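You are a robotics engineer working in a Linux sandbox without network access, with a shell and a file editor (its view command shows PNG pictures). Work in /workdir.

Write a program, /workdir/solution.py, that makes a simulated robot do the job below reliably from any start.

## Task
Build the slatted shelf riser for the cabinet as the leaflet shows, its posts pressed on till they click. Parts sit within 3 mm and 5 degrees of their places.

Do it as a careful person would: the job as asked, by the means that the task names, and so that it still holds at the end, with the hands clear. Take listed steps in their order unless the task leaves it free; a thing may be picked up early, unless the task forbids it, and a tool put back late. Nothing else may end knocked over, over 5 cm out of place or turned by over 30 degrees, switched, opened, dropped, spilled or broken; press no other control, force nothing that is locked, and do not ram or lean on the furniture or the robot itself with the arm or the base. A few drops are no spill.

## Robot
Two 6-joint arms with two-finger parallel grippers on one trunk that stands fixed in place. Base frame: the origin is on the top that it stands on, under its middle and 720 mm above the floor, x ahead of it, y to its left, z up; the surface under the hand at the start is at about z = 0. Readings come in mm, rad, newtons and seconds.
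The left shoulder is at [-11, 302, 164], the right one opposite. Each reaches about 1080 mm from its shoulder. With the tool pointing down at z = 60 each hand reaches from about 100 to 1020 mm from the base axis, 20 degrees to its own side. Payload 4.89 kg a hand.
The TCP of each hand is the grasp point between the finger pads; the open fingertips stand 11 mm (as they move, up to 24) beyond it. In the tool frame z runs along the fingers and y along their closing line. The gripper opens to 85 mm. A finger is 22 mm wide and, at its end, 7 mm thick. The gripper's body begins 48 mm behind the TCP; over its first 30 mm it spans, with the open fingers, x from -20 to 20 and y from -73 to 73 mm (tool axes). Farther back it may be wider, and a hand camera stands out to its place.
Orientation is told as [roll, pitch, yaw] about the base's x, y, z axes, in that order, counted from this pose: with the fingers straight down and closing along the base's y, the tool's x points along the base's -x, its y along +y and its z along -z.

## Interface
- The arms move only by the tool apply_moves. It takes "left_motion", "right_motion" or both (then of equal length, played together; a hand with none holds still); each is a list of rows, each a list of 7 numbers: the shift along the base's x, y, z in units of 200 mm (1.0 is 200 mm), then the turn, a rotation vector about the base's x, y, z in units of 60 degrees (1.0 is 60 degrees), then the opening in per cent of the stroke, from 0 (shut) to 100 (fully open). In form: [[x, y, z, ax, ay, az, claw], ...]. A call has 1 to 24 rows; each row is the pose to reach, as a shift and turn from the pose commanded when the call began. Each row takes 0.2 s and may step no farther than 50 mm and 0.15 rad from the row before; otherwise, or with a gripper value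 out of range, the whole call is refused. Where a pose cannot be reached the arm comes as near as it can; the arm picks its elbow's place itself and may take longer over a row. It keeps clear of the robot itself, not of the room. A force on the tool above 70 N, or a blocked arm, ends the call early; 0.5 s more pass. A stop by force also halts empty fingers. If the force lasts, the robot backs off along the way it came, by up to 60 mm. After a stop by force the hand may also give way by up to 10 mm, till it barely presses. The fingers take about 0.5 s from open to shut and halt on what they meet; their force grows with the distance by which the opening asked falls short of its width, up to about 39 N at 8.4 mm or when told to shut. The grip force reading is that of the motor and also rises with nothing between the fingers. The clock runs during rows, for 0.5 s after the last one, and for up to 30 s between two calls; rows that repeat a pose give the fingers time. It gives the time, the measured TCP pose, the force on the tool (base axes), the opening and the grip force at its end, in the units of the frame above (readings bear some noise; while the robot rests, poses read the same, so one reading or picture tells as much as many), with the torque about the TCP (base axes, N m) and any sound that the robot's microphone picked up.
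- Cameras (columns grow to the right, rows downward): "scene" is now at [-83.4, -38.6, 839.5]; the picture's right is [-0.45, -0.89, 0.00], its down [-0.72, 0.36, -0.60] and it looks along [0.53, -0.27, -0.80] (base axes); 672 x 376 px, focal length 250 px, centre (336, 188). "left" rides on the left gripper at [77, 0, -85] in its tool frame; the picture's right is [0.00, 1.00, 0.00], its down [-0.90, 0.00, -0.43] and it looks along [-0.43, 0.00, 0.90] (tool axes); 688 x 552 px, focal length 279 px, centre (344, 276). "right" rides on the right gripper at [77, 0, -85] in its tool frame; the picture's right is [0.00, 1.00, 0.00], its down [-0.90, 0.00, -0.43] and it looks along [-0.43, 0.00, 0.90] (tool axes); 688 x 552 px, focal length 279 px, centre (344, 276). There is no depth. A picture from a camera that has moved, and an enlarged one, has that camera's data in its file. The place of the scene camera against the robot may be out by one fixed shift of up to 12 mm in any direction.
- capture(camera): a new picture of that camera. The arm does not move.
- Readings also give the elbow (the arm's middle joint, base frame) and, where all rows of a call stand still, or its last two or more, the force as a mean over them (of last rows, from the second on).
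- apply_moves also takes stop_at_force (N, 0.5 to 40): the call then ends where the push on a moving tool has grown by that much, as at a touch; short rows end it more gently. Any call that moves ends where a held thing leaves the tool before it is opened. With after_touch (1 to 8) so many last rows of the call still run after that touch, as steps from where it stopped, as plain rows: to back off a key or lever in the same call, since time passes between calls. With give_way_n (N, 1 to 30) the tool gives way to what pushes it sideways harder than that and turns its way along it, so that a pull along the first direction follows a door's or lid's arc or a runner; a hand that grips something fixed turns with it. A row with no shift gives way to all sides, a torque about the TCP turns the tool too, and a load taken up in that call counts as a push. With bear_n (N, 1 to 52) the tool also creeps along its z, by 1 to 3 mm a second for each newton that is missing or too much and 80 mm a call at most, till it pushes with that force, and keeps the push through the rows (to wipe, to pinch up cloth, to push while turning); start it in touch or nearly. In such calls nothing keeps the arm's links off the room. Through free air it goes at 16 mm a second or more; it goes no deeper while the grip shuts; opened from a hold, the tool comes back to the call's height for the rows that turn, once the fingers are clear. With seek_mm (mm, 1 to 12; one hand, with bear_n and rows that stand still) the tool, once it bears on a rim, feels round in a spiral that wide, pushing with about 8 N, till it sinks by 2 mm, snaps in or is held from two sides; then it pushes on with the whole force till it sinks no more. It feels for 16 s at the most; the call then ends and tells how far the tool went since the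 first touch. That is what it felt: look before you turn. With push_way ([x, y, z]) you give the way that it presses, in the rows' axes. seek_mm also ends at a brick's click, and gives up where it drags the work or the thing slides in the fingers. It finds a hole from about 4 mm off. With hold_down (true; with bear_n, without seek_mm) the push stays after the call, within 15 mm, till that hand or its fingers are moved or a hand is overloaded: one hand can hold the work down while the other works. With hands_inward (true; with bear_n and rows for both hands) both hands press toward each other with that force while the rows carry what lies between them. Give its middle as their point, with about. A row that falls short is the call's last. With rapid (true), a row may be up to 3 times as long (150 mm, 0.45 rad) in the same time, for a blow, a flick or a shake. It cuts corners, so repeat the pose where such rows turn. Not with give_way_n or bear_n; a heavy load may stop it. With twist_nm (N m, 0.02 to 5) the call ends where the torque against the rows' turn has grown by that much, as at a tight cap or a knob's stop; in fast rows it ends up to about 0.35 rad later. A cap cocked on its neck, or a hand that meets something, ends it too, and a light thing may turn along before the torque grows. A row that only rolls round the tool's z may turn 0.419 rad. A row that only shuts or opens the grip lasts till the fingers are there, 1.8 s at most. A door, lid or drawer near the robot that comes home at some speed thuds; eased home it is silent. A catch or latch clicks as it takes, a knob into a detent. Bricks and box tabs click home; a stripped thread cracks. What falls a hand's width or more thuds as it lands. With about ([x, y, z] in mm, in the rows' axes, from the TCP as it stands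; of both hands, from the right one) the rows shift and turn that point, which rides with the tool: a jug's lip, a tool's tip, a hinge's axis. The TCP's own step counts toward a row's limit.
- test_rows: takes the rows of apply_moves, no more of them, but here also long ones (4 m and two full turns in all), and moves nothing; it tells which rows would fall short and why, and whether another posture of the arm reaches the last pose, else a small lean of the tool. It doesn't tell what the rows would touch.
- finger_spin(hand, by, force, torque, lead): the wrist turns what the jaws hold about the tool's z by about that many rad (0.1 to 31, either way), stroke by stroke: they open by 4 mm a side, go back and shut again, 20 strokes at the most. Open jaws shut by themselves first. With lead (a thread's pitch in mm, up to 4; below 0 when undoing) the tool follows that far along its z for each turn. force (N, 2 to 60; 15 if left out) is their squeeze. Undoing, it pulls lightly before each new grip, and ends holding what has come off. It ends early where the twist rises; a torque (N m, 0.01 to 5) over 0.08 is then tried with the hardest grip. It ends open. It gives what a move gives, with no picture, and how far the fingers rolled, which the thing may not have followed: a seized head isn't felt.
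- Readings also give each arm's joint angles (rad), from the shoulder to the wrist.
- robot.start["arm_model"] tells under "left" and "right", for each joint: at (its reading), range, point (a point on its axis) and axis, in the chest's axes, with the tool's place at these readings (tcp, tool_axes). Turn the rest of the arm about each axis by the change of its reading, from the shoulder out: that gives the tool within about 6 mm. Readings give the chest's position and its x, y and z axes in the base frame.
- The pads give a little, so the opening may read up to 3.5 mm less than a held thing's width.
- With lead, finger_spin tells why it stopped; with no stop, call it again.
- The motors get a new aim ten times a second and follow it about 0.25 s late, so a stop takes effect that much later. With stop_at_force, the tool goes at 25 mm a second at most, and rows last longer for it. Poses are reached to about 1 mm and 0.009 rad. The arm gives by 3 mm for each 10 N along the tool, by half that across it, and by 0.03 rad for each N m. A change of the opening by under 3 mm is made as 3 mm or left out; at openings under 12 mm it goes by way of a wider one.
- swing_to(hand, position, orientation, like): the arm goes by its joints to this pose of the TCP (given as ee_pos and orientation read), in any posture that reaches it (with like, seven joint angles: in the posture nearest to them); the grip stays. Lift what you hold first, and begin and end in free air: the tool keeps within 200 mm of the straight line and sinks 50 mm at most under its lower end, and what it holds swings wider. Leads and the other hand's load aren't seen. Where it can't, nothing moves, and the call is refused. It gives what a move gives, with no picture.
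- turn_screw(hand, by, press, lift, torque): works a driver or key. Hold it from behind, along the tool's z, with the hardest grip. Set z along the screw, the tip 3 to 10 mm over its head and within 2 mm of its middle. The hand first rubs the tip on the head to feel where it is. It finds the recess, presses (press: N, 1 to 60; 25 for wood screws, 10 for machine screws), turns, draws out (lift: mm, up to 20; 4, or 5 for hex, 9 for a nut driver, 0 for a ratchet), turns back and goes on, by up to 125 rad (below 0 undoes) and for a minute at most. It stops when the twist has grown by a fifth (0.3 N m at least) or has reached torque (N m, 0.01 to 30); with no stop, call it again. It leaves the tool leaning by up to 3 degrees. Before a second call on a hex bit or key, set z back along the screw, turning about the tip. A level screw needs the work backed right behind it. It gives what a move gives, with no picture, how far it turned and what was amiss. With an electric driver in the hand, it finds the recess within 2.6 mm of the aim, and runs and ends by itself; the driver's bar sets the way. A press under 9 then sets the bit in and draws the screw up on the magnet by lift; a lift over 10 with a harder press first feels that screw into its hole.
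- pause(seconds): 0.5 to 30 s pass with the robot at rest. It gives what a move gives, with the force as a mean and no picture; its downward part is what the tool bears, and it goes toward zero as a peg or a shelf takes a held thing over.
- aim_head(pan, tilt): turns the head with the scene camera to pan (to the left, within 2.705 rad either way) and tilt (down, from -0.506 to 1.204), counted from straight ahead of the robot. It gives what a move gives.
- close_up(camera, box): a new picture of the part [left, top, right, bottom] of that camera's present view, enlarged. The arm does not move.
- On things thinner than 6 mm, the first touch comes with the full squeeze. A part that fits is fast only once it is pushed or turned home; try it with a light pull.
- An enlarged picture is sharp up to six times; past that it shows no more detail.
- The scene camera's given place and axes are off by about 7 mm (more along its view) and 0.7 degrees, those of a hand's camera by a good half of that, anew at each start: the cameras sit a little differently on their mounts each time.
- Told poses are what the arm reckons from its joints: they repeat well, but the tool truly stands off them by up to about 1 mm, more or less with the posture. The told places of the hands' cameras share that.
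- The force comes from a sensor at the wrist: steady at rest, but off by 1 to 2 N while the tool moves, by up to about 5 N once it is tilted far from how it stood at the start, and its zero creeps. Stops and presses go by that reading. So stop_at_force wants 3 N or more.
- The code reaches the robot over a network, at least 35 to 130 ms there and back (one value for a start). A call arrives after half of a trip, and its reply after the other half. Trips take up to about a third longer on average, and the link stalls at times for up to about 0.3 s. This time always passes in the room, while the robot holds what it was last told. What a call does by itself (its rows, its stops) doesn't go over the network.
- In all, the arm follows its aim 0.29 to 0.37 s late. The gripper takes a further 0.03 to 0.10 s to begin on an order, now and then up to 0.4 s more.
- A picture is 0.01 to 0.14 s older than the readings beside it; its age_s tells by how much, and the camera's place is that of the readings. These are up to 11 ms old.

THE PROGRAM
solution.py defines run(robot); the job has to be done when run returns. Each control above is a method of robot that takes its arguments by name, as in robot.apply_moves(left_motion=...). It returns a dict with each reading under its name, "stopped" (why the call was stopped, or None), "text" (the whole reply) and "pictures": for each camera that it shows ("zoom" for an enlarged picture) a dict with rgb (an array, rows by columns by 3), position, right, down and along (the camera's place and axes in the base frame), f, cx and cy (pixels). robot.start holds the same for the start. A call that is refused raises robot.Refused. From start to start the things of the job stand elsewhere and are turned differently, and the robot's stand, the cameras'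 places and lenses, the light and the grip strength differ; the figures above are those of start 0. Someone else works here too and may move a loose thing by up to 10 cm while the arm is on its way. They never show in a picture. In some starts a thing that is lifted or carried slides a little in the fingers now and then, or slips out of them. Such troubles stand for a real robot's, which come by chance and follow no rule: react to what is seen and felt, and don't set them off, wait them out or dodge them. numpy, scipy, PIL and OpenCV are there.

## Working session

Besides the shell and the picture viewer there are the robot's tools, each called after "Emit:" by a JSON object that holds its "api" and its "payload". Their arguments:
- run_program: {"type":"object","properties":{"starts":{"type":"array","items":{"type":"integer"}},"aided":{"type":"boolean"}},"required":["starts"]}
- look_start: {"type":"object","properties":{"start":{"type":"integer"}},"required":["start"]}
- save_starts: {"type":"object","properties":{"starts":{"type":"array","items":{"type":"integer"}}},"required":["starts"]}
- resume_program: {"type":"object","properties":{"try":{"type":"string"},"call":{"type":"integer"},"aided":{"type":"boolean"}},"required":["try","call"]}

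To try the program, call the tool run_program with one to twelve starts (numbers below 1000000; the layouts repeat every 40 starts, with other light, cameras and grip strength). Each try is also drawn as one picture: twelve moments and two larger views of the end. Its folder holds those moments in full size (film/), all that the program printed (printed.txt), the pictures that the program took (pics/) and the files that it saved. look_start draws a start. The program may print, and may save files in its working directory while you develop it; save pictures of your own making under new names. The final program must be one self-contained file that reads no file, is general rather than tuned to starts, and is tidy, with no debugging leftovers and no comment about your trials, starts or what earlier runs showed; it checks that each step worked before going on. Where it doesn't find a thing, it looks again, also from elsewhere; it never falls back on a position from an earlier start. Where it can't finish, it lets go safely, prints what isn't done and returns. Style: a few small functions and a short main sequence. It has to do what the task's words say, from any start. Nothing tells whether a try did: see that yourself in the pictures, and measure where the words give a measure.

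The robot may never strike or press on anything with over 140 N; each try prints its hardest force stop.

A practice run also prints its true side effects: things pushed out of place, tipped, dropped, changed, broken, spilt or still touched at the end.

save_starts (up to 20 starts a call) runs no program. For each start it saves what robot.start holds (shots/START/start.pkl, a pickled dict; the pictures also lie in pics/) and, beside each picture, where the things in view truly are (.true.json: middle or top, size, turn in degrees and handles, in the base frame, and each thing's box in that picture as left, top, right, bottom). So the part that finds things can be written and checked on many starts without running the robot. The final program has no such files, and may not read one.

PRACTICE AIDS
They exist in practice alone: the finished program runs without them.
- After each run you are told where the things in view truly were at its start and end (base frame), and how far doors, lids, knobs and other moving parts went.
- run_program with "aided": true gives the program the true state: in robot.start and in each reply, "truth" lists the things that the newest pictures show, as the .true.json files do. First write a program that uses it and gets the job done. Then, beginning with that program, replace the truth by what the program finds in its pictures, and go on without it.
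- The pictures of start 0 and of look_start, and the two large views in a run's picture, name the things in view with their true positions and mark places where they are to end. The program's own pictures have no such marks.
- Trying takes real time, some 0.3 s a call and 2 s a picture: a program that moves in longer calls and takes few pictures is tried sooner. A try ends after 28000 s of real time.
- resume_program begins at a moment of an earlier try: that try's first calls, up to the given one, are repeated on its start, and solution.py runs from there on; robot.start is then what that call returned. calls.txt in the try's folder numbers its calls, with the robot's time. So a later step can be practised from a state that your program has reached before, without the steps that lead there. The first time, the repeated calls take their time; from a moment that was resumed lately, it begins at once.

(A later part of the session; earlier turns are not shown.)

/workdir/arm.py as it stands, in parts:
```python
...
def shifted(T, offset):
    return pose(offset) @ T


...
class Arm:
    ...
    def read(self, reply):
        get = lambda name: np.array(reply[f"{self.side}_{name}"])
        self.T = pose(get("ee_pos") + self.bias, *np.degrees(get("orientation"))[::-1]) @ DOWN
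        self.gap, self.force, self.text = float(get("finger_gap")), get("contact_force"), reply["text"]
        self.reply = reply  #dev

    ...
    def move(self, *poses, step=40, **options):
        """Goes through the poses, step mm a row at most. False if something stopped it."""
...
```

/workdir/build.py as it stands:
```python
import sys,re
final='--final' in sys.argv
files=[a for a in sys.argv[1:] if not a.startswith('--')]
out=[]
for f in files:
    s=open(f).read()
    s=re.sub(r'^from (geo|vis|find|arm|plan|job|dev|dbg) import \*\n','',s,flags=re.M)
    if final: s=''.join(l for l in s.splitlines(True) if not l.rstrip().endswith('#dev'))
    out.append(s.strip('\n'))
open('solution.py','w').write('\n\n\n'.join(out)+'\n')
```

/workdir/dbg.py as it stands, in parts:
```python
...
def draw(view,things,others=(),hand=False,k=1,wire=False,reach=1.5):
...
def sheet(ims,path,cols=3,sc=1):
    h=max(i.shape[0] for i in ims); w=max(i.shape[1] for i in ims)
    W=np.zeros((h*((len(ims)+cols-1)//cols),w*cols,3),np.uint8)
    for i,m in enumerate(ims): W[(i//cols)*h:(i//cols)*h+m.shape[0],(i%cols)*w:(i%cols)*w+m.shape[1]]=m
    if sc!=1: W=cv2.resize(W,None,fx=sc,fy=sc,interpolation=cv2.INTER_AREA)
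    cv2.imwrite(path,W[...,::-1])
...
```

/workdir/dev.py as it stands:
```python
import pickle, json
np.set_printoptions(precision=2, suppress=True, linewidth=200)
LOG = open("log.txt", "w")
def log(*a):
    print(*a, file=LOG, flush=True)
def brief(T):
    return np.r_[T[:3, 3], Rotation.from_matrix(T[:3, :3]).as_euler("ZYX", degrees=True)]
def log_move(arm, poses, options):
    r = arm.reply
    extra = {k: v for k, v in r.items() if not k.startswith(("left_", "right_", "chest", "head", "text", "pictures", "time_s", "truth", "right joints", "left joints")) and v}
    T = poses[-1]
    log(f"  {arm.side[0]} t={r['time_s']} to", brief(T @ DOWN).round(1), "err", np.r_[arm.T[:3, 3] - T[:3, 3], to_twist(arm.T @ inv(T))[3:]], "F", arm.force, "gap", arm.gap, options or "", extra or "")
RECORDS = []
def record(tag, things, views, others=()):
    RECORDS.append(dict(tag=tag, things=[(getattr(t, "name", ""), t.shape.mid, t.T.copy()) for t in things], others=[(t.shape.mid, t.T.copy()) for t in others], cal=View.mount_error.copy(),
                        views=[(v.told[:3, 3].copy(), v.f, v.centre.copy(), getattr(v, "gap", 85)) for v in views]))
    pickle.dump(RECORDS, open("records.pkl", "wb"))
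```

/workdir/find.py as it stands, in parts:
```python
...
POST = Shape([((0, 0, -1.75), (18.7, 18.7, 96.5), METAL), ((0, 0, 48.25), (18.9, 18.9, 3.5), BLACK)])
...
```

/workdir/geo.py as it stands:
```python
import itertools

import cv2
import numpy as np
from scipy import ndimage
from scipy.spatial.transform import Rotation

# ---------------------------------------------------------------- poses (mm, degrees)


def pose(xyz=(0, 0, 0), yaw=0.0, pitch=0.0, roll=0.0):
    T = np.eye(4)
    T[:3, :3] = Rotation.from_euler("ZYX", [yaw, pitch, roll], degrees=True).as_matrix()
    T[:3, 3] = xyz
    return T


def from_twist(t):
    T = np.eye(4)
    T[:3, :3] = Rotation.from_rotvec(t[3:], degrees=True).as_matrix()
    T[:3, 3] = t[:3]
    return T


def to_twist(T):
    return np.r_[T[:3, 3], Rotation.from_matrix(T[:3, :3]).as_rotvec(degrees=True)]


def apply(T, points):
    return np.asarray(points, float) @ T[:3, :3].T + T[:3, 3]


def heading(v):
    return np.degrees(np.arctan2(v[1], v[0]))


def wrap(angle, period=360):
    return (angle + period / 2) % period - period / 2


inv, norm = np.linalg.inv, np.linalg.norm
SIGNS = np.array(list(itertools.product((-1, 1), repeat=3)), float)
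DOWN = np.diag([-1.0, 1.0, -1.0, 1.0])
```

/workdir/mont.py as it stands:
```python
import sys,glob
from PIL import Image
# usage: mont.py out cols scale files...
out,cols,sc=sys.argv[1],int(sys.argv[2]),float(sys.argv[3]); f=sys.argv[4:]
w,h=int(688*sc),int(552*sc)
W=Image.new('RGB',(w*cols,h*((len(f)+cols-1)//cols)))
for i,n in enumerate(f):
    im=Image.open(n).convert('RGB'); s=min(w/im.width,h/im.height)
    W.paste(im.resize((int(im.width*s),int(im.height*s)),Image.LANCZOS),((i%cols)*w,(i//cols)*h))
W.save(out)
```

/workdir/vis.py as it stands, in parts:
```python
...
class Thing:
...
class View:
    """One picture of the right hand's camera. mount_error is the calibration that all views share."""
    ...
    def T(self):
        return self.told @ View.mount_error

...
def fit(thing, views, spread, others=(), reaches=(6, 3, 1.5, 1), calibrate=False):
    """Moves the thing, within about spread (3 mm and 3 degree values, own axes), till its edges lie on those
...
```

```bash
cd /workdir; grep -n -A200 "^bias" runs/010_start15/log.txt | grep -v "^[0-9]*-left_\|^[0-9]*-chest" | sed -e 's/err \[/e[/' | cut -c1-230 | tail -n +8
```

```text
19-  r t=47.7 to [ 492.6 -560.5  212.6    1.     0.2   -0.2] e[ 0.    0.8   0.2   0.   -0.   -1.03] F [ 0.2 -0.1  0.1] gap 35.2  
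20-  r t=49.6 to [ 407.4 -449.5  210.     0.     0.     0. ] e[-0.36 -0.67  0.13  0.   -0.17  0.  ] F [0.1 0.1 0.1] gap 35.2  
21-0.18226600985221675 [ 405.5  -452.92   -0.09   89.41   -0.02   -0.  ]
22-[(np.float32(0.9998267), array([[   1.,    0.,    0.,  388.],
23-       [   0.,    1.,    0., -638.],
24-       [   0.,    0.,    1.,  104.],
25-       [   0.,    0.,    0.,    1.]])), (np.float32(0.9939716), array([[   1.,    0.,    0.,  288.],
26-       [   0.,    1.,    0., -638.],
27-       [   0.,    0.,    1.,  104.],
28-       [   0.,    0.,    0.,    1.]])), (np.float32(0.9761537), array([[   1.,    0.,    0.,  390.],
29-       [   0.,    1.,    0., -698.],
30-       [   0.,    0.,    1.,  104.],
31-       [   0.,    0.,    0.,    1.]])), (np.float32(0.9483683), array([[   1.,    0.,    0.,  290.],
32-       [   0.,    1.,    0., -700.],
33-       [   0.,    0.,    1.,  104.],
34-       [   0.,    0.,    0.,    1.]]))]
35-  r t=53.0 to [ 288. -638.  150.    0.    0.    0.] e[ 0.59  0.51  0.3   0.11 -0.17  0.  ] F [-0.3  0.2  0.2] gap 40.5  
36-post 0.7884615384615384 [ 289.41 -638.51   53.57    0.54    0.18   -0.02]
37-  r t=56.7 to [ 289.5 -638.5   93.6    0.5    0.2   -0. ] e[-0.35  0.05  0.34  0.02  0.11 -0.03] F [-0.1  0.8  0.8] gap 40.5 {'stop_at_force': 6} 
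38-  r t=58.4 to [ 289.2 -638.4   93.9    0.5    0.3   -0. ] e[ 0.   0.1  0.1  0.  -0.  -0. ] F [-0.1  0.8  1.3] gap 19.1  
39-  r t=60.3 to [ 289.2 -638.3  240.     0.5    0.3   -0. ] e[-0.1   0.1  -0.29  0.   -0.11 -0.  ] F [-0.1  0.3 -0.1] gap 19.1  
40-  r t=63.8 to [ 492.1 -343.3  141.5   -0.6    0.     0. ] e[ 0.25 -0.44 -0.69 -0.23  0.23  0.13] F [-0.4  0.3 -0.3] gap 19.1  
41-held 0.8932038834951457 [ 2.1   0.44 -2.5   0.31  0.34  0.04]
42-frame 0.23469387755102042 [ 1.01 -2.24  0.34  0.   -0.   -1.13]
43-  r t=65.5 to [ 494.2 -344.2  135.3   -1.8   -0.3   -0.3] e[ 0.28  0.11  0.58 -0.09 -0.06  0.26] F [-0.6  0.3  0.2] gap 19.1  
44-  r t=66.8 to [ 494.2 -344.2  133.3   -1.8   -0.3   -0.3] e[-0.52 -0.49 -0.12 -0.09 -0.06 -0.25] F [-0.1  0.7  0.2] gap 19.1  
45-  r t=68.1 to [ 494.2 -344.2  133.3   -1.8   -0.3   -0.3] e[ 0.48  0.31 -0.72  0.31  0.1   0.26] F [-0.6  0.3  0. ] gap 18.9  
46-  r t=69.4 to [ 494.2 -344.2  133.3   -1.8   -0.3   -0.3] e[ 0.48  0.31  0.48 -0.09 -0.06 -0.25] F [-0.3  0.5  0. ] gap 18.9  
47-  r t=71.3 to [ 494.2 -344.2  127.3   -1.8   -0.3   -0.3] e[-0.52 -0.09  0.08 -0.09 -0.06 -0.25] F [ 0.2  0.7 -0.2] gap 18.9 {'stop_at_force': 5} 
48-  r t=73.2 to [ 494.2 -344.2  121.3   -1.8   -0.3   -0.3] e[-0.62 -0.29 -0.02 -0.09 -0.06  0.26] F [-0.2  0.7  0.4] gap 18.9 {'stop_at_force': 5} 
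49-  r t=74.9 to [ 494.2 -344.2  117.3   -1.8   -0.3   -0.3] e[0.68 0.11 0.18 0.43 0.1  0.27] F [-0.6  0.1  0.2] gap 18.9 {'stop_at_force': 5} 
50-  r t=76.4 to [ 494.2 -344.2  114.3   -1.8   -0.3   -0.3] e[-0.32 -0.29 -0.12 -0.09 -0.06 -0.25] F [-0.6  0.3  0.3] gap 18.9 {'stop_at_force': 5} 
51-  r t=77.7 to [ 494.2 -344.2  112.3   -1.8   -0.3   -0.3] e[ 0.08  0.91 -0.52 -0.09 -0.06 -0.25] F [-0.6 -0.1  0.3] gap 18.9 {'stop_at_force': 5} 
52-  r t=79.0 to [ 494.2 -344.2  110.3   -1.8   -0.3   -0.3] e[-0.42 -0.39  0.58 -0.09 -0.06  0.26] F [0.4 0.9 0. ] gap 18.9 {'stop_at_force': 5} 
53-  r t=80.3 to [ 494.2 -344.2  109.3   -1.8   -0.3   -0.3] e[ 0.48 -0.19  0.38 -0.09 -0.06  0.26] F [-0.1  0.7  0.1] gap 18.9 {'stop_at_force': 5} 
54-  r t=82.0 to [ 494.6 -344.4  107.2   -1.5   -0.4   -0.4] e[ 0.1  0.1 -1.2  0.   0.   0. ] F [-0.3  0.   0.1] gap 18.9  
55-  r t=83.6 to [ 494.7 -344.3  103.5   -1.5   -0.4   -0.4] e[-0.1  0.   0.4  0.   0.   0. ] F [-0.7  0.5  0. ] gap 18.9  
56-  r t=85.3 to [ 494.6 -344.3  101.4   -1.5   -0.4   -0.4] e[-0.2 -0.1  0.2  0.   0.   0. ] F [0.1 0.3 0. ] gap 18.9  
57-  r t=87.0 to [ 494.4 -344.4   99.1   -1.5   -0.4   -0.4] e[0.1 0.2 0.1 0.  0.  0. ] F [-0.2  0.2  0.3] gap 18.9  
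58-  r t=88.7 to [ 494.5 -344.2   96.7   -1.5   -0.4   -0.4] e[0.1 0.  0.2 0.  0.  0. ] F [0.6 0.1 0.4] gap 18.9  
59-  r t=90.4 to [ 494.6 -344.2   94.4   -1.5   -0.4   -0.4] e[ 0.  -0.1 -0.1  0.   0.   0. ] F [-0.3  0.1  0.2] gap 18.9  
60-  r t=91.8 to [ 494.8 -344.3   94.4   -1.6   -0.4   -0.4] e[-0.11  0.03 -0.09 -0.01 -0.03  0.08] F [-0.2  0.1  0.3] gap 18.9  
61-  r t=93.5 to [ 494.7 -344.3   94.3   -1.5   -0.4   -0.4] e[0. 0. 0. 0. 0. 0.] F [-0.1  0.2  0.7] gap 35.2  
62-  r t=95.0 to [ 494.7 -344.3  154.3   -1.5   -0.4   -0.4] e[-0.2 -0.1 -0.2  0.   0.   0. ] F [0.  0.3 0. ] gap 35.2  
63-placed 0.6805555555555556 [-1.5  -0.23 -2.09 -0.48 -0.51 -0.05]
64-  r t=99.7 to [ 290. -700.  150.    0.    0.    0.] e[-0.24  0.27 -0.25  0.    0.11 -0.4 ] F [-0.1  0.3  0.8] gap 40.5  
65-post 0.9487179487179487 [ 289.78 -698.54   53.46    0.78    0.14    0.02]
66-  r t=103.4 to [ 289.9 -698.5   93.5    0.8    0.1    0. ] e[ 0.13 -0.18 -0.12  0.15  0.03  0.31] F [-0.1  0.4  0.8] gap 40.5 {'stop_at_force': 6} 
67-  r t=105.3 to [ 290.  -698.7   93.3    1.1    0.2    0.2] e[0.  0.  0.2 0.  0.  0. ] F [-0.5  0.4  0.7] gap 19.1  
68-  r t=107.2 to [ 290.  -698.7  240.     1.1    0.2    0.2] e[0.1  0.3  0.24 0.   0.   0.  ] F [-0.7  0.5 -0.9] gap 19.1  
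69-  r t=110.3 to [ 489.9 -564.9  141.5   -1.7    0.     0. ] e[-0.2  -0.08 -0.06  0.11 -0.    0.11] F [-0.7  0.4  0.4] gap 19.1  
70-held 0.8737864077669902 [ 0.64  0.49 -1.62 -0.04  0.46 -0.01]
71-frame 0.2103448275862069 [ 0.9   1.64 -0.35 -0.    0.    0.49]
72-  r t=112.0 to [ 488.3 -563.8  134.    -1.2   -0.5    0. ] e[ 0.64  0.52 -0.03 -0.16 -0.22 -0.39] F [-0.3  0.4  0. ] gap 19.1  
73-  r t=113.3 to [ 488.3 -563.8  132.    -1.2   -0.5    0. ] e[-0.36 -0.88 -0.63 -0.16 -0.23  0.13] F [ 0.4  0.7 -0.1] gap 19.1  
74-  r t=114.6 to [ 488.3 -563.8  132.    -1.2   -0.5    0. ] e[0.64 0.52 0.17 0.08 0.46 0.13] F [-0.4  0.5 -0.8] gap 19.1  
75-  r t=115.8 to [ 488.3 -563.8  132.    -1.2   -0.5    0. ] e[-0.66  0.02  0.17  0.24 -0.06  0.13] F [-0.5  0.5 -0.2] gap 19.1  
76-  r t=117.6 to [ 488.3 -563.8  108.    -1.2   -0.5    0. ] e[-0.56  0.02 18.57 -0.22 -0.22  0.13] F [0.  0.1 0.7] gap 19.1 {'stop_at_force': 5} {'stopped': "stopped in row 6 (right hand): the force on the tool changed by as muc
77-  r t=121.1 to [ 487.7 -563.8  126.5   -1.1   -0.7   -0.2] e[  2.4   -1.8  -27.5    0.28  -0.18   0.  ] F [-2.3  1.2 41.2] gap 18.9 {'bear_n': 48} 
78-time_s: 121.1
88-right_ee_pos: [489.4, -566.2, 99.1]
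89-right_orientation: [0.002, -0.015, -0.019]
90-right_contact_force: [-2.3, 1.2, 41.2]
91-right_mean force: [-2.53, 1.62, 31.6]
92-right_wrist_torque: [0.29, 0.31, 0.0]
93-right_finger_gap: 18.9
94-right_finger_force: 34.9
95-right_joint angles: [-0.634, 0.065, 0.0, 2.194, 2.269, 1.56, -0.616]
96-right_elbow: [85.9, -430.1, 588.1]
97-right joints allow a turn about the tool's z of: [3.665, -2.443]
100-  r t=123.3 to [ 490.1 -565.4  111.3   -1.1   -0.8    0.1] e[ -0.22   0.26 -12.2   -0.38  -0.18   0.  ] F [ 1.7 -0.7 12.1] gap 18.9  
101-  r t=125.4 to [ 489.9 -565.1   99.1   -1.1   -1.    -0.3] e[ 0.1  0.1  0.   0.  -0.   0. ] F [0.  0.4 0.3] gap 35.2  
102-  r t=126.9 to [ 490.  -565.   159.1   -1.1   -1.    -0.3] e[-1.7   1.2  -5.4   0.46  0.16  0.01] F [-0.4  0.5 -0.6] gap 35.2  
103-placed 0.48717948717948717 [-0.37 -4.41  0.35  2.4  -0.36 -0.13]
104-  r t=130.2 to [ 388. -638.  150.    0.    0.    0.] e[ 0.12 -0.37 -0.2  -0.11  0.11 -0.4 ] F [-0.2  0.4  0. ] gap 40.5  
105-post 0.9423076923076923 [ 389.5  -638.4    53.36    0.36    0.07    0.01]
106-  r t=133.9 to [ 389.6 -638.4   93.4    0.4    0.1    0. ] e[ 0.16  0.39  0.38 -0.01  0.04  0.22] F [-0.3  0.2  0.6] gap 40.5 {'stop_at_force': 6} 
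107-  r t=135.6 to [ 389.7 -638.    93.7    0.6    0.1    0. ] e[ 0.   -0.1   0.   -0.11 -0.    0.  ] F [-0.4 -0.5  0.4] gap 19.1  
108-  r t=137.6 to [ 389.7 -638.1  240.     0.6    0.1   -0.1] e[ 0.1  -0.2   0.24  0.11  0.   -0.  ] F [-0.5  0.5 -0.8] gap 19.1  
109-  r t=140.9 to [ 323.  -338.7  141.5   -1.2    0.     0. ] e[-0.    0.17 -0.46  0.11 -0.12  0.25] F [-0.2  0.2 -0.2] gap 19.1  
110-held 0.8095238095238095 [ 3.05  0.56 -5.06  0.17  1.19 -0.04]
111-frame 0.228125 [-0.55 -0.04  0.59  0.01  0.01  0.15]
112-  r t=142.7 to [ 318.8 -339.8  138.    -1.    -1.2   -0.2] e[ 0.4  -0.31  0.53  0.05 -0.13 -0.17] F [ 0.3  0.6 -0.1] gap 19.1  
113-  r t=144.0 to [ 318.8 -339.8  136.    -1.    -1.2   -0.2] e[ 0.5  -0.11  0.13  0.05 -0.13 -0.17] F [-0.3  0.8 -0.1] gap 19.1  
114-  r t=145.3 to [ 318.8 -339.8  136.    -1.    -1.2   -0.2] e[-0.7   0.29 -0.87 -0.11  0.39 -0.17] F [-0.7  0.5  0. ] gap 19.1  
115-  r t=146.6 to [ 318.8 -339.8  136.    -1.    -1.2   -0.2] e[ 0.3  -0.01  0.23 -0.47 -0.29  0.45] F [-0.5  0.7  0.4] gap 19.1  
116-  r t=148.6 to [ 318.8 -339.8  130.    -1.    -1.2   -0.2] e[ 0.   -0.21  0.23  0.05 -0.13 -0.17] F [-0.4  0.5  0.1] gap 19.1 {'stop_at_force': 5} 
117-  r t=150.5 to [ 318.8 -339.8  124.    -1.    -1.2   -0.2] e[-0.1  -0.01  0.13  0.05 -0.01 -0.17] F [-0.3  0.   0.1] gap 19.1 {'stop_at_force': 5} 
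118-  r t=152.2 to [ 318.8 -339.8  120.    -1.    -1.2   -0.2] e[-0.2   0.19  0.23  0.05 -0.13 -0.17] F [0.  0.1 0. ] gap 19.1 {'stop_at_force': 5} 
119-  r t=153.7 to [ 318.8 -339.8  117.    -1.    -1.2   -0.2] e[ 0.    0.29  0.03 -0.11  0.39  0.34] F [-0.3  0.3  0.3] gap 19.1 {'stop_at_force': 5} 
120-  r t=155.2 to [ 318.8 -339.8  115.    -1.    -1.2   -0.2] e[-0.3   0.29 -0.47  0.05 -0.13 -0.17] F [-0.3  0.6  0.2] gap 19.1 {'stop_at_force': 5} 
121-  r t=156.5 to [ 318.8 -339.8  113.    -1.    -1.2   -0.2] e[ 0.2  -0.61  0.63  0.05 -0.13 -0.17] F [-0.6  0.5  0. ] gap 19.1 {'stop_at_force': 5} 
122-  r t=157.8 to [ 318.8 -339.8  112.    -1.    -1.2   -0.2] e[-0.2   0.29 -0.87  0.05 -0.13  0.35] F [0.  0.5 0. ] gap 19.1 {'stop_at_force': 5} 
123-  r t=159.5 to [ 318.6 -339.5  108.6   -0.7   -1.3   -0.1] e[-0.3  0.1  0.3  0.   0.   0. ] F [ 0.1  0.7 -0.1] gap 18.9  
124-  r t=161.2 to [ 318.3 -339.4  106.4   -0.7   -1.3   -0.1] e[ 0.2  -0.2   0.4   0.    0.11  0.  ] F [-0.3  0.7 -0.4] gap 18.9  
125-  r t=162.9 to [ 318.5 -339.6  104.3   -0.7   -1.2   -0.1] e[ 0.5   0.    2.4  -0.11  0.17 -0.  ] F [-1.4  0.7  5.5] gap 18.9  
126-  r t=164.6 to [ 319.  -339.6  104.2   -0.7   -1.    -0.2] e[ 0.5   0.4   2.6   0.    0.34 -0.  ] F [-3.3  1.5 13.6] gap 18.9  
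127-  r t=166.4 to [ 319.5 -339.2  104.3   -0.7   -0.7   -0.2] e[ 0.5  -0.2   2.3   0.23 -0.   -0.11] F [-2.   3.1 18.5] gap 18.9  
128-  r t=168.2 to [ 320.  -339.4  104.1   -0.8   -0.7   -0. ] e[ 0.3   0.    2.2  -0.12 -0.23  0.11] F [-6.   3.4 27.5] gap 18.9  
129-  r t=170.0 to [ 320.3 -339.6  114.7   -0.8   -0.8   -0.1] e[-0.21 -0.11 -8.2   0.07 -0.16 -0.03] F [0.2 1.5 4.9] gap 18.9  
130-  r t=172.1 to [ 320.1 -339.7  106.5   -0.8   -1.    -0. ] e[ 0.    0.1  -0.1  -0.11  0.12  0.06] F [-0.3  0.2  0. ] gap 35.2  
131-  r t=173.6 to [ 320.1 -339.6  166.4   -0.7   -0.9   -0.1] e[-1.2 -0.6 -1.4 -0.  -0.  -0. ] F [-0.8  0.4 -0.4] gap 35.2  
132-placed 0.19480519480519481 [-1.32 -4.98 -1.07 -0.08  0.45  1.34]
133-  r t=175.5 to [ 319.1 -340.1  265.1   -0.8   -0.8   -0.1] e[-0.24  0.23 -0.5  -0.04 -0.05  0.03] F [-0.6  0.  -0.6] gap 35.2  
134-{'stopped': None, 'text': 'every row is in reach', 'every row is in reach': '', 'pictures': {}}
```

```bash
cd /workdir; python3 mont.py /tmp/m.png 4 0.55 $(ls runs/010_start15/pics/*.png | tail -n +14 | head -16); ls runs/010_start15/pics/*.png | tail -n +14 | head -16 | xargs -n1 basename | tr '\n' ' '
```

```text
036_right.png 037_zoom.png 044_right.png 045_zoom.png 068_right.png 072_right.png 075_right.png 076_zoom.png 082_right.png 083_zoom.png 092_right.png 096_right.png 099_right.png 100_zoom.png 106_right.png 107_zoom.png 
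```

View /tmp/m.png

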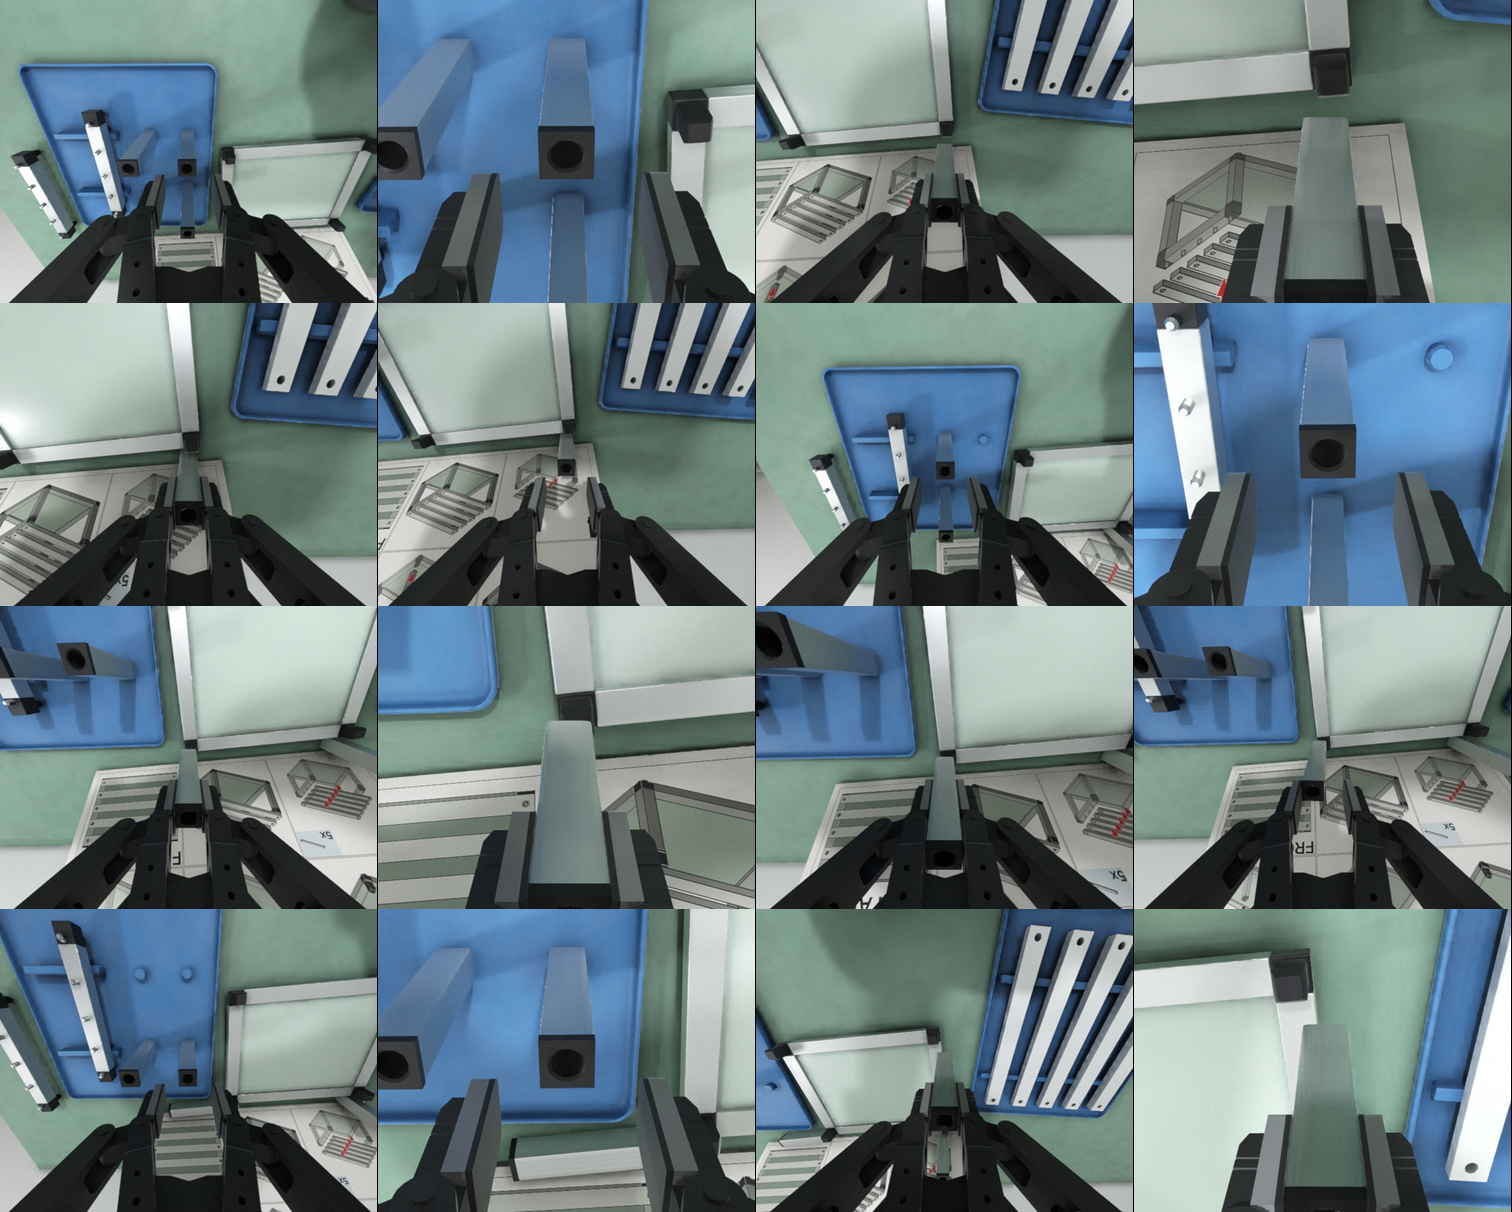

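```bash
cd /workdir; cat >> dbg.py <<'E'
import json,pickle,glob
from PIL import Image
def load(p,gap):
    d=json.load(open(p+'.json')); d['rgb']=np.array(Image.open(p+'.png').convert('RGB')); return View(d,gap)
def brief(T):
    return np.r_[T[:3, 3], Rotation.from_matrix(T[:3, :3]).as_euler("ZYX", degrees=True)]
E
cat > /tmp/a.py <<'E'
import sys; sys.path.insert(0,'/workdir')
from dbg import *
from find import *
R=pickle.load(open('/workdir/runs/010_start15/records.pkl','rb'))
View.mount_error=R[0]['cal']; print(to_twist(View.mount_error))
d='/workdir/runs/010_start15/pics/'
ims=[]
for a,b in (('044_right','045_zoom'),('082_right','083_zoom'),('106_right','107_zoom')):
    v=[load(d+a,19),load(d+b,19)]
    T0=v[0].tool@inv(pose([0,0,40])@DOWN)
    P=Thing(POST,T0.copy())
    ims.append(draw(v[1],[P],reach=2))
    for sp in ([.3,.3,.3,.3,.3,.3],[1,.7,1,.5,1,.5],[4,.7,4,.5,4,.5]):
        P.T=T0.copy(); print(fit(P,v,sp),to_twist(inv(T0)@P.T))
    ims.append(draw(v[1],[P]))
sheet([i[:,144:544] for i in ims],'/tmp/m.png',4,1)
E
python3 /tmp/a.py
```

```text
[ 0.41 -3.42 -3.79  0.08  0.05  0.07]
0.9405940594059405 [ 0.4   0.34  0.03  0.27 -0.29 -0.05]
0.9405940594059405 [ 0.85  0.41 -0.55  0.34 -0.2  -0.03]
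0.8932038834951457 [ 2.07  0.43 -2.46  0.32  0.33 -0.04]
0.8613861386138614 [-0.23  0.33 -0.15  0.17  0.01 -0.04]
0.8613861386138614 [-0.19  0.35 -0.29  0.17  0.07 -0.01]
0.8737864077669902 [ 0.63  0.48 -1.62 -0.03  0.46 -0.03]
0.6633663366336634 [ 0.02  0.26 -0.15  0.15 -0.14 -0.04]
0.7475728155339806 [ 0.48  0.66 -0.86  0.2   0.03 -0.07]
0.8 [ 3.01  0.45 -4.93  0.17  1.19 -0.04]
```

View /tmp/m.png

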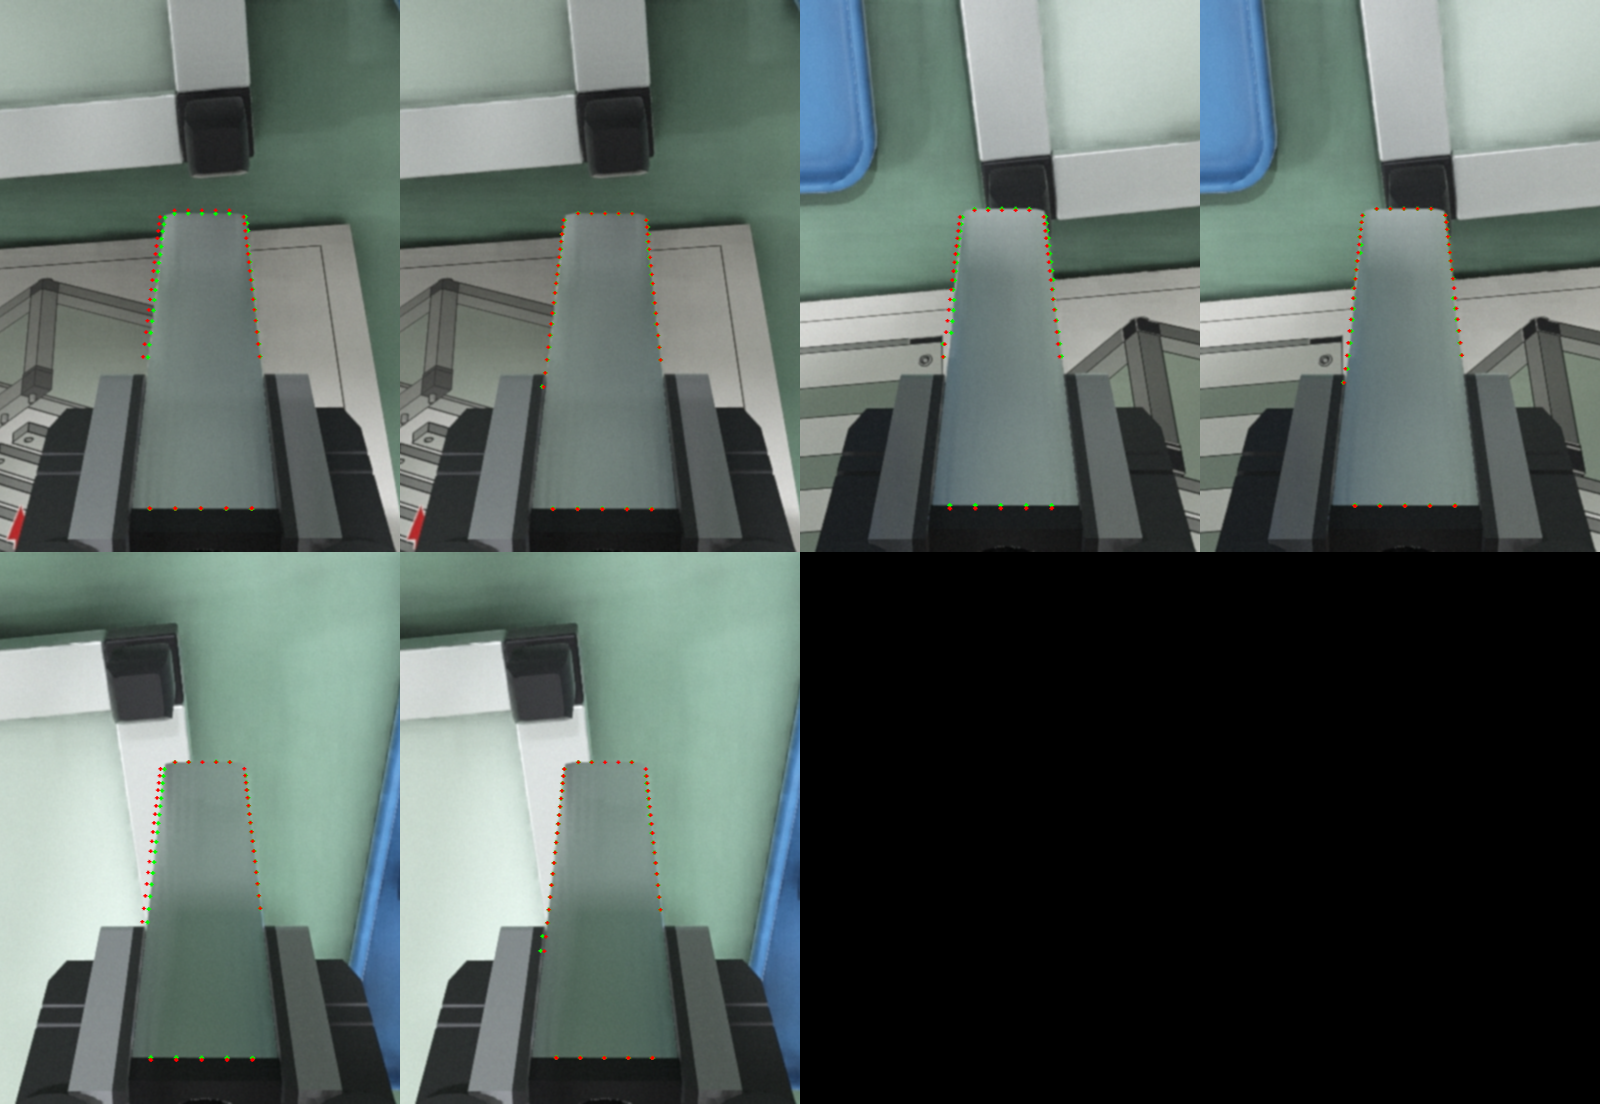

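```bash
cd /workdir; cat > exp2.py <<'E'
def run(robot):
    a=Arm(robot,'right')
    a.move(shifted(a.T,[0,0,330-a.T[2,3]]),pose([420,-500,250])@DOWN)
    T0=a.T
    for ax,st,n in ((0,0.25,9),(1,0.25,9),(2,0.25,9),(5,0.15,8),(4,0.15,8),(0,-0.25,6)):
        out=[]
        for k in range(n):
            t=np.zeros(6); t[ax]=st
            a.read(robot.apply_moves(right_motion=[[*t[:3]/200,*t[3:]/60,100]]*2))
            out.append(np.r_[a.T[:3,3]-T0[:3,3],to_twist(a.T@inv(T0))[3:]])
        log(ax,st); log(np.array(out).T.round(1))
    out=[]
    for k in range(8):
        a.read(robot.apply_moves(right_motion=[[0,0,-(i+1)*2/200,0,0,0,100] for i in range(5)]))
        out.append(np.r_[a.T[:3,3]-T0[:3,3],to_twist(a.T@inv(T0))[3:]])
    log(np.array(out).T.round(1))
E
python3 build.py geo.py vis.py find.py arm.py dev.py exp2.py
```

```text
(no output)
```

Emit:
{"api": "run_program", "payload": {"starts": [15]}}

```text
start 15: the program ran to its end; ended at 69 s after 58 calls; force stops 0; side effects: none; picture: runs/011_start15/film.png
truly, at the start (base frame, mm): riser frame middle [340.0, -450.0, 19.0], turned -90.0 degrees; side rail middle [340.0, -765.0, 29.0], turned -90.0 degrees; side rail middle [405.0, -891.0, 22.0], turned 92.0 degrees; slat middle [323.0, -59.0, 19.0], turned -6.0 degrees; slat middle [319.0, -106.0, 19.0], turned -6.0 degrees; slat middle [314.0, -153.0, 19.0], turned -6.0 degrees; slat middle [309.0, -200.0, 19.0], turned -6.0 degrees; slat middle [305.0, -247.0, 19.0], turned -6.0 degrees; corner post middle [290.0, -640.0, 54.0], turned -90.0 degrees; corner post middle [290.0, -700.0, 54.0], turned -90.0 degrees; corner post middle [390.0, -640.0, 54.0], turned -90.0 degrees; corner post middle [390.0, -700.0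, 54.0], turned -90.0 degrees; parts tray middle [314.0, -153.0, 7.0], turned -96.0 degrees; leaflet middle [616.0, -505.0, 133.0], turned -86.0 degrees; parts tray middle [340.0, -730.0, 11.0], turned -90.0 degrees; yellow t-shirt middle [182.0, 150.0, 22.0], its own corners (two of the hem, then the upper outer ends) [[131.0, 127.0, 3.0], [186.0, 156.0, 2.0], [214.0, 88.0, 1.0], [138.0, 265.0, 1.0]], the middle of its top edge [227.0, 185.0, 2.0], 22% lying open
truly, at the end (base frame, mm): riser frame middle [340.0, -450.0, 19.0], turned -90.0 degrees; side rail middle [340.0, -765.0, 29.0], turned -90.0 degrees; slat middle [323.0, -59.0, 19.0], turned -6.0 degrees; slat middle [319.0, -106.0, 19.0], turned -6.0 degrees; slat middle [314.0, -153.0, 19.0], turned -6.0 degrees; slat middle [309.0, -200.0, 19.0], turned -6.0 degrees; slat middle [305.0, -247.0, 19.0], turned -6.0 degrees; corner post middle [290.0, -640.0, 54.0], turned -90.0 degrees; corner post middle [290.0, -700.0, 54.0], turned -90.0 degrees; corner post middle [390.0, -640.0, 54.0], turned -90.0 degrees; corner post middle [390.0, -700.0, 54.0], turned -90.0 degrees; leaflet middle [616.0, -505.0, 133.0], turned -86.0 degrees; parts tray middle [340.0, -730.0, 11.0], turned -90.0 degrees; parts tray middle [314.0, -153.0, 7.0], turned -96.0 degrees; yellow t-shirt middle [182.0, 150.0, 22.0], its own corners (two of the hem, then the upper outer ends) [[131.0, 127.0, 3.0], [186.0, 156.0, 2.0], [214.0, 88.0, 1.0], [138.0, 265.0, 1.0]], the middle of its top edge [227.0, 185.0, 2.0], 22% lying open
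```

```bash
cd /workdir; cat runs/011_start15/log.txt
```

```text
  r t=1.9 to [ 420. -500.  250.    0.    0.    0.] err [0.2  0.   0.1  0.   0.11 0.  ] F [-0.1  0.4  0.4] gap 85.1  
0 0.25
[[ 0.1  0.1  0.1  1.1  1.1  1.1  1.1  1.1  2.2]
 [ 0.   0.   0.   0.2  0.2  0.2  0.2  0.2  0. ]
 [ 0.1  0.1  0.1 -0.1 -0.2 -0.2 -0.1 -0.1 -0.1]
 [ 0.   0.   0.   0.   0.   0.   0.   0.   0. ]
 [-0.  -0.  -0.  -0.  -0.  -0.  -0.  -0.  -0. ]
 [ 0.   0.   0.   0.   0.   0.   0.   0.   0. ]]
1 0.25
[[ 2.2  1.8  1.8  1.8  1.8  1.8  1.8  1.5  1.5]
 [ 0.   0.9  0.9  0.9  0.9  0.9  0.9  1.6  1.6]
 [-0.1 -0.2 -0.2 -0.2 -0.2 -0.2 -0.2 -0.2 -0.2]
 [ 0.   0.   0.   0.   0.   0.   0.   0.   0. ]
 [-0.  -0.  -0.  -0.  -0.  -0.  -0.  -0.  -0. ]
 [ 0.   0.   0.   0.   0.   0.   0.   0.   0. ]]
2 0.25
[[ 1.5  1.5  1.3  1.3  1.3  1.3  1.3  1.5  1.5]
 [ 1.6  1.6  1.9  1.9  1.9  1.9  1.9  1.8  1.8]
 [-0.2 -0.2  0.7  0.7  0.7  0.7  0.7  1.8  1.8]
 [ 0.   0.   0.   0.   0.   0.   0.   0.   0. ]
 [-0.  -0.  -0.  -0.  -0.  -0.  -0.  -0.  -0. ]
 [ 0.   0.   0.   0.   0.   0.   0.   0.   0. ]]
5 0.15
[[ 1.5  1.5  1.5  1.5  1.5  1.5  1.5  1.5]
 [ 1.8  1.8  1.8  1.8  1.8  1.8  1.8  1.8]
 [ 1.8  1.8  1.8  1.8  1.8  1.7  1.7  1.7]
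 [ 0.   0.  -0.  -0.  -0.  -0.  -0.  -0. ]
 [-0.  -0.   0.   0.   0.   0.   0.   0. ]
 [ 0.   0.   0.5  0.5  0.5  1.   1.   1. ]]
4 0.15
[[ 1.5  1.5  1.5  1.6  1.6  1.5  1.7  1.7]
 [ 1.8  1.8  1.8  1.8  1.8  1.8  1.8  1.8]
 [ 1.7  1.7  1.7  1.7  1.7  1.7  1.7  1.7]
 [-0.  -0.  -0.  -0.2 -0.2 -0.2 -0.  -0. ]
 [ 0.   0.   0.   0.4  0.4  0.4  1.1  1.1]
 [ 1.   1.   1.   1.   1.   1.   1.   1. ]]
0 -0.25
[[ 1.7  1.7  1.7  1.7  0.6  0.7]
 [ 1.8  1.8  1.8  1.8  1.5  1.5]
 [ 1.7  1.7  1.7  1.7  1.3  1.3]
 [-0.  -0.  -0.  -0.  -0.  -0. ]
 [ 1.1  1.1  1.1  1.1  1.1  1.1]
 [ 1.   1.   1.   1.   1.   1. ]]
[[  0.3   0.5   0.8   0.8   0.8   0.8   0.6   0.7]
 [  2.    1.8   1.7   1.6   1.5   2.    2.3   2.1]
 [ -7.9 -18.2 -28.5 -38.2 -48.1 -58.3 -68.2 -78.4]
 [  0.1   0.1   0.1   0.1   0.1   0.1   0.1   0.1]
 [  1.1   1.1   1.1   1.1   1.1   1.1   1.1   1.1]
 [  1.    1.    1.    1.    1.    1.    1.    1. ]]
```

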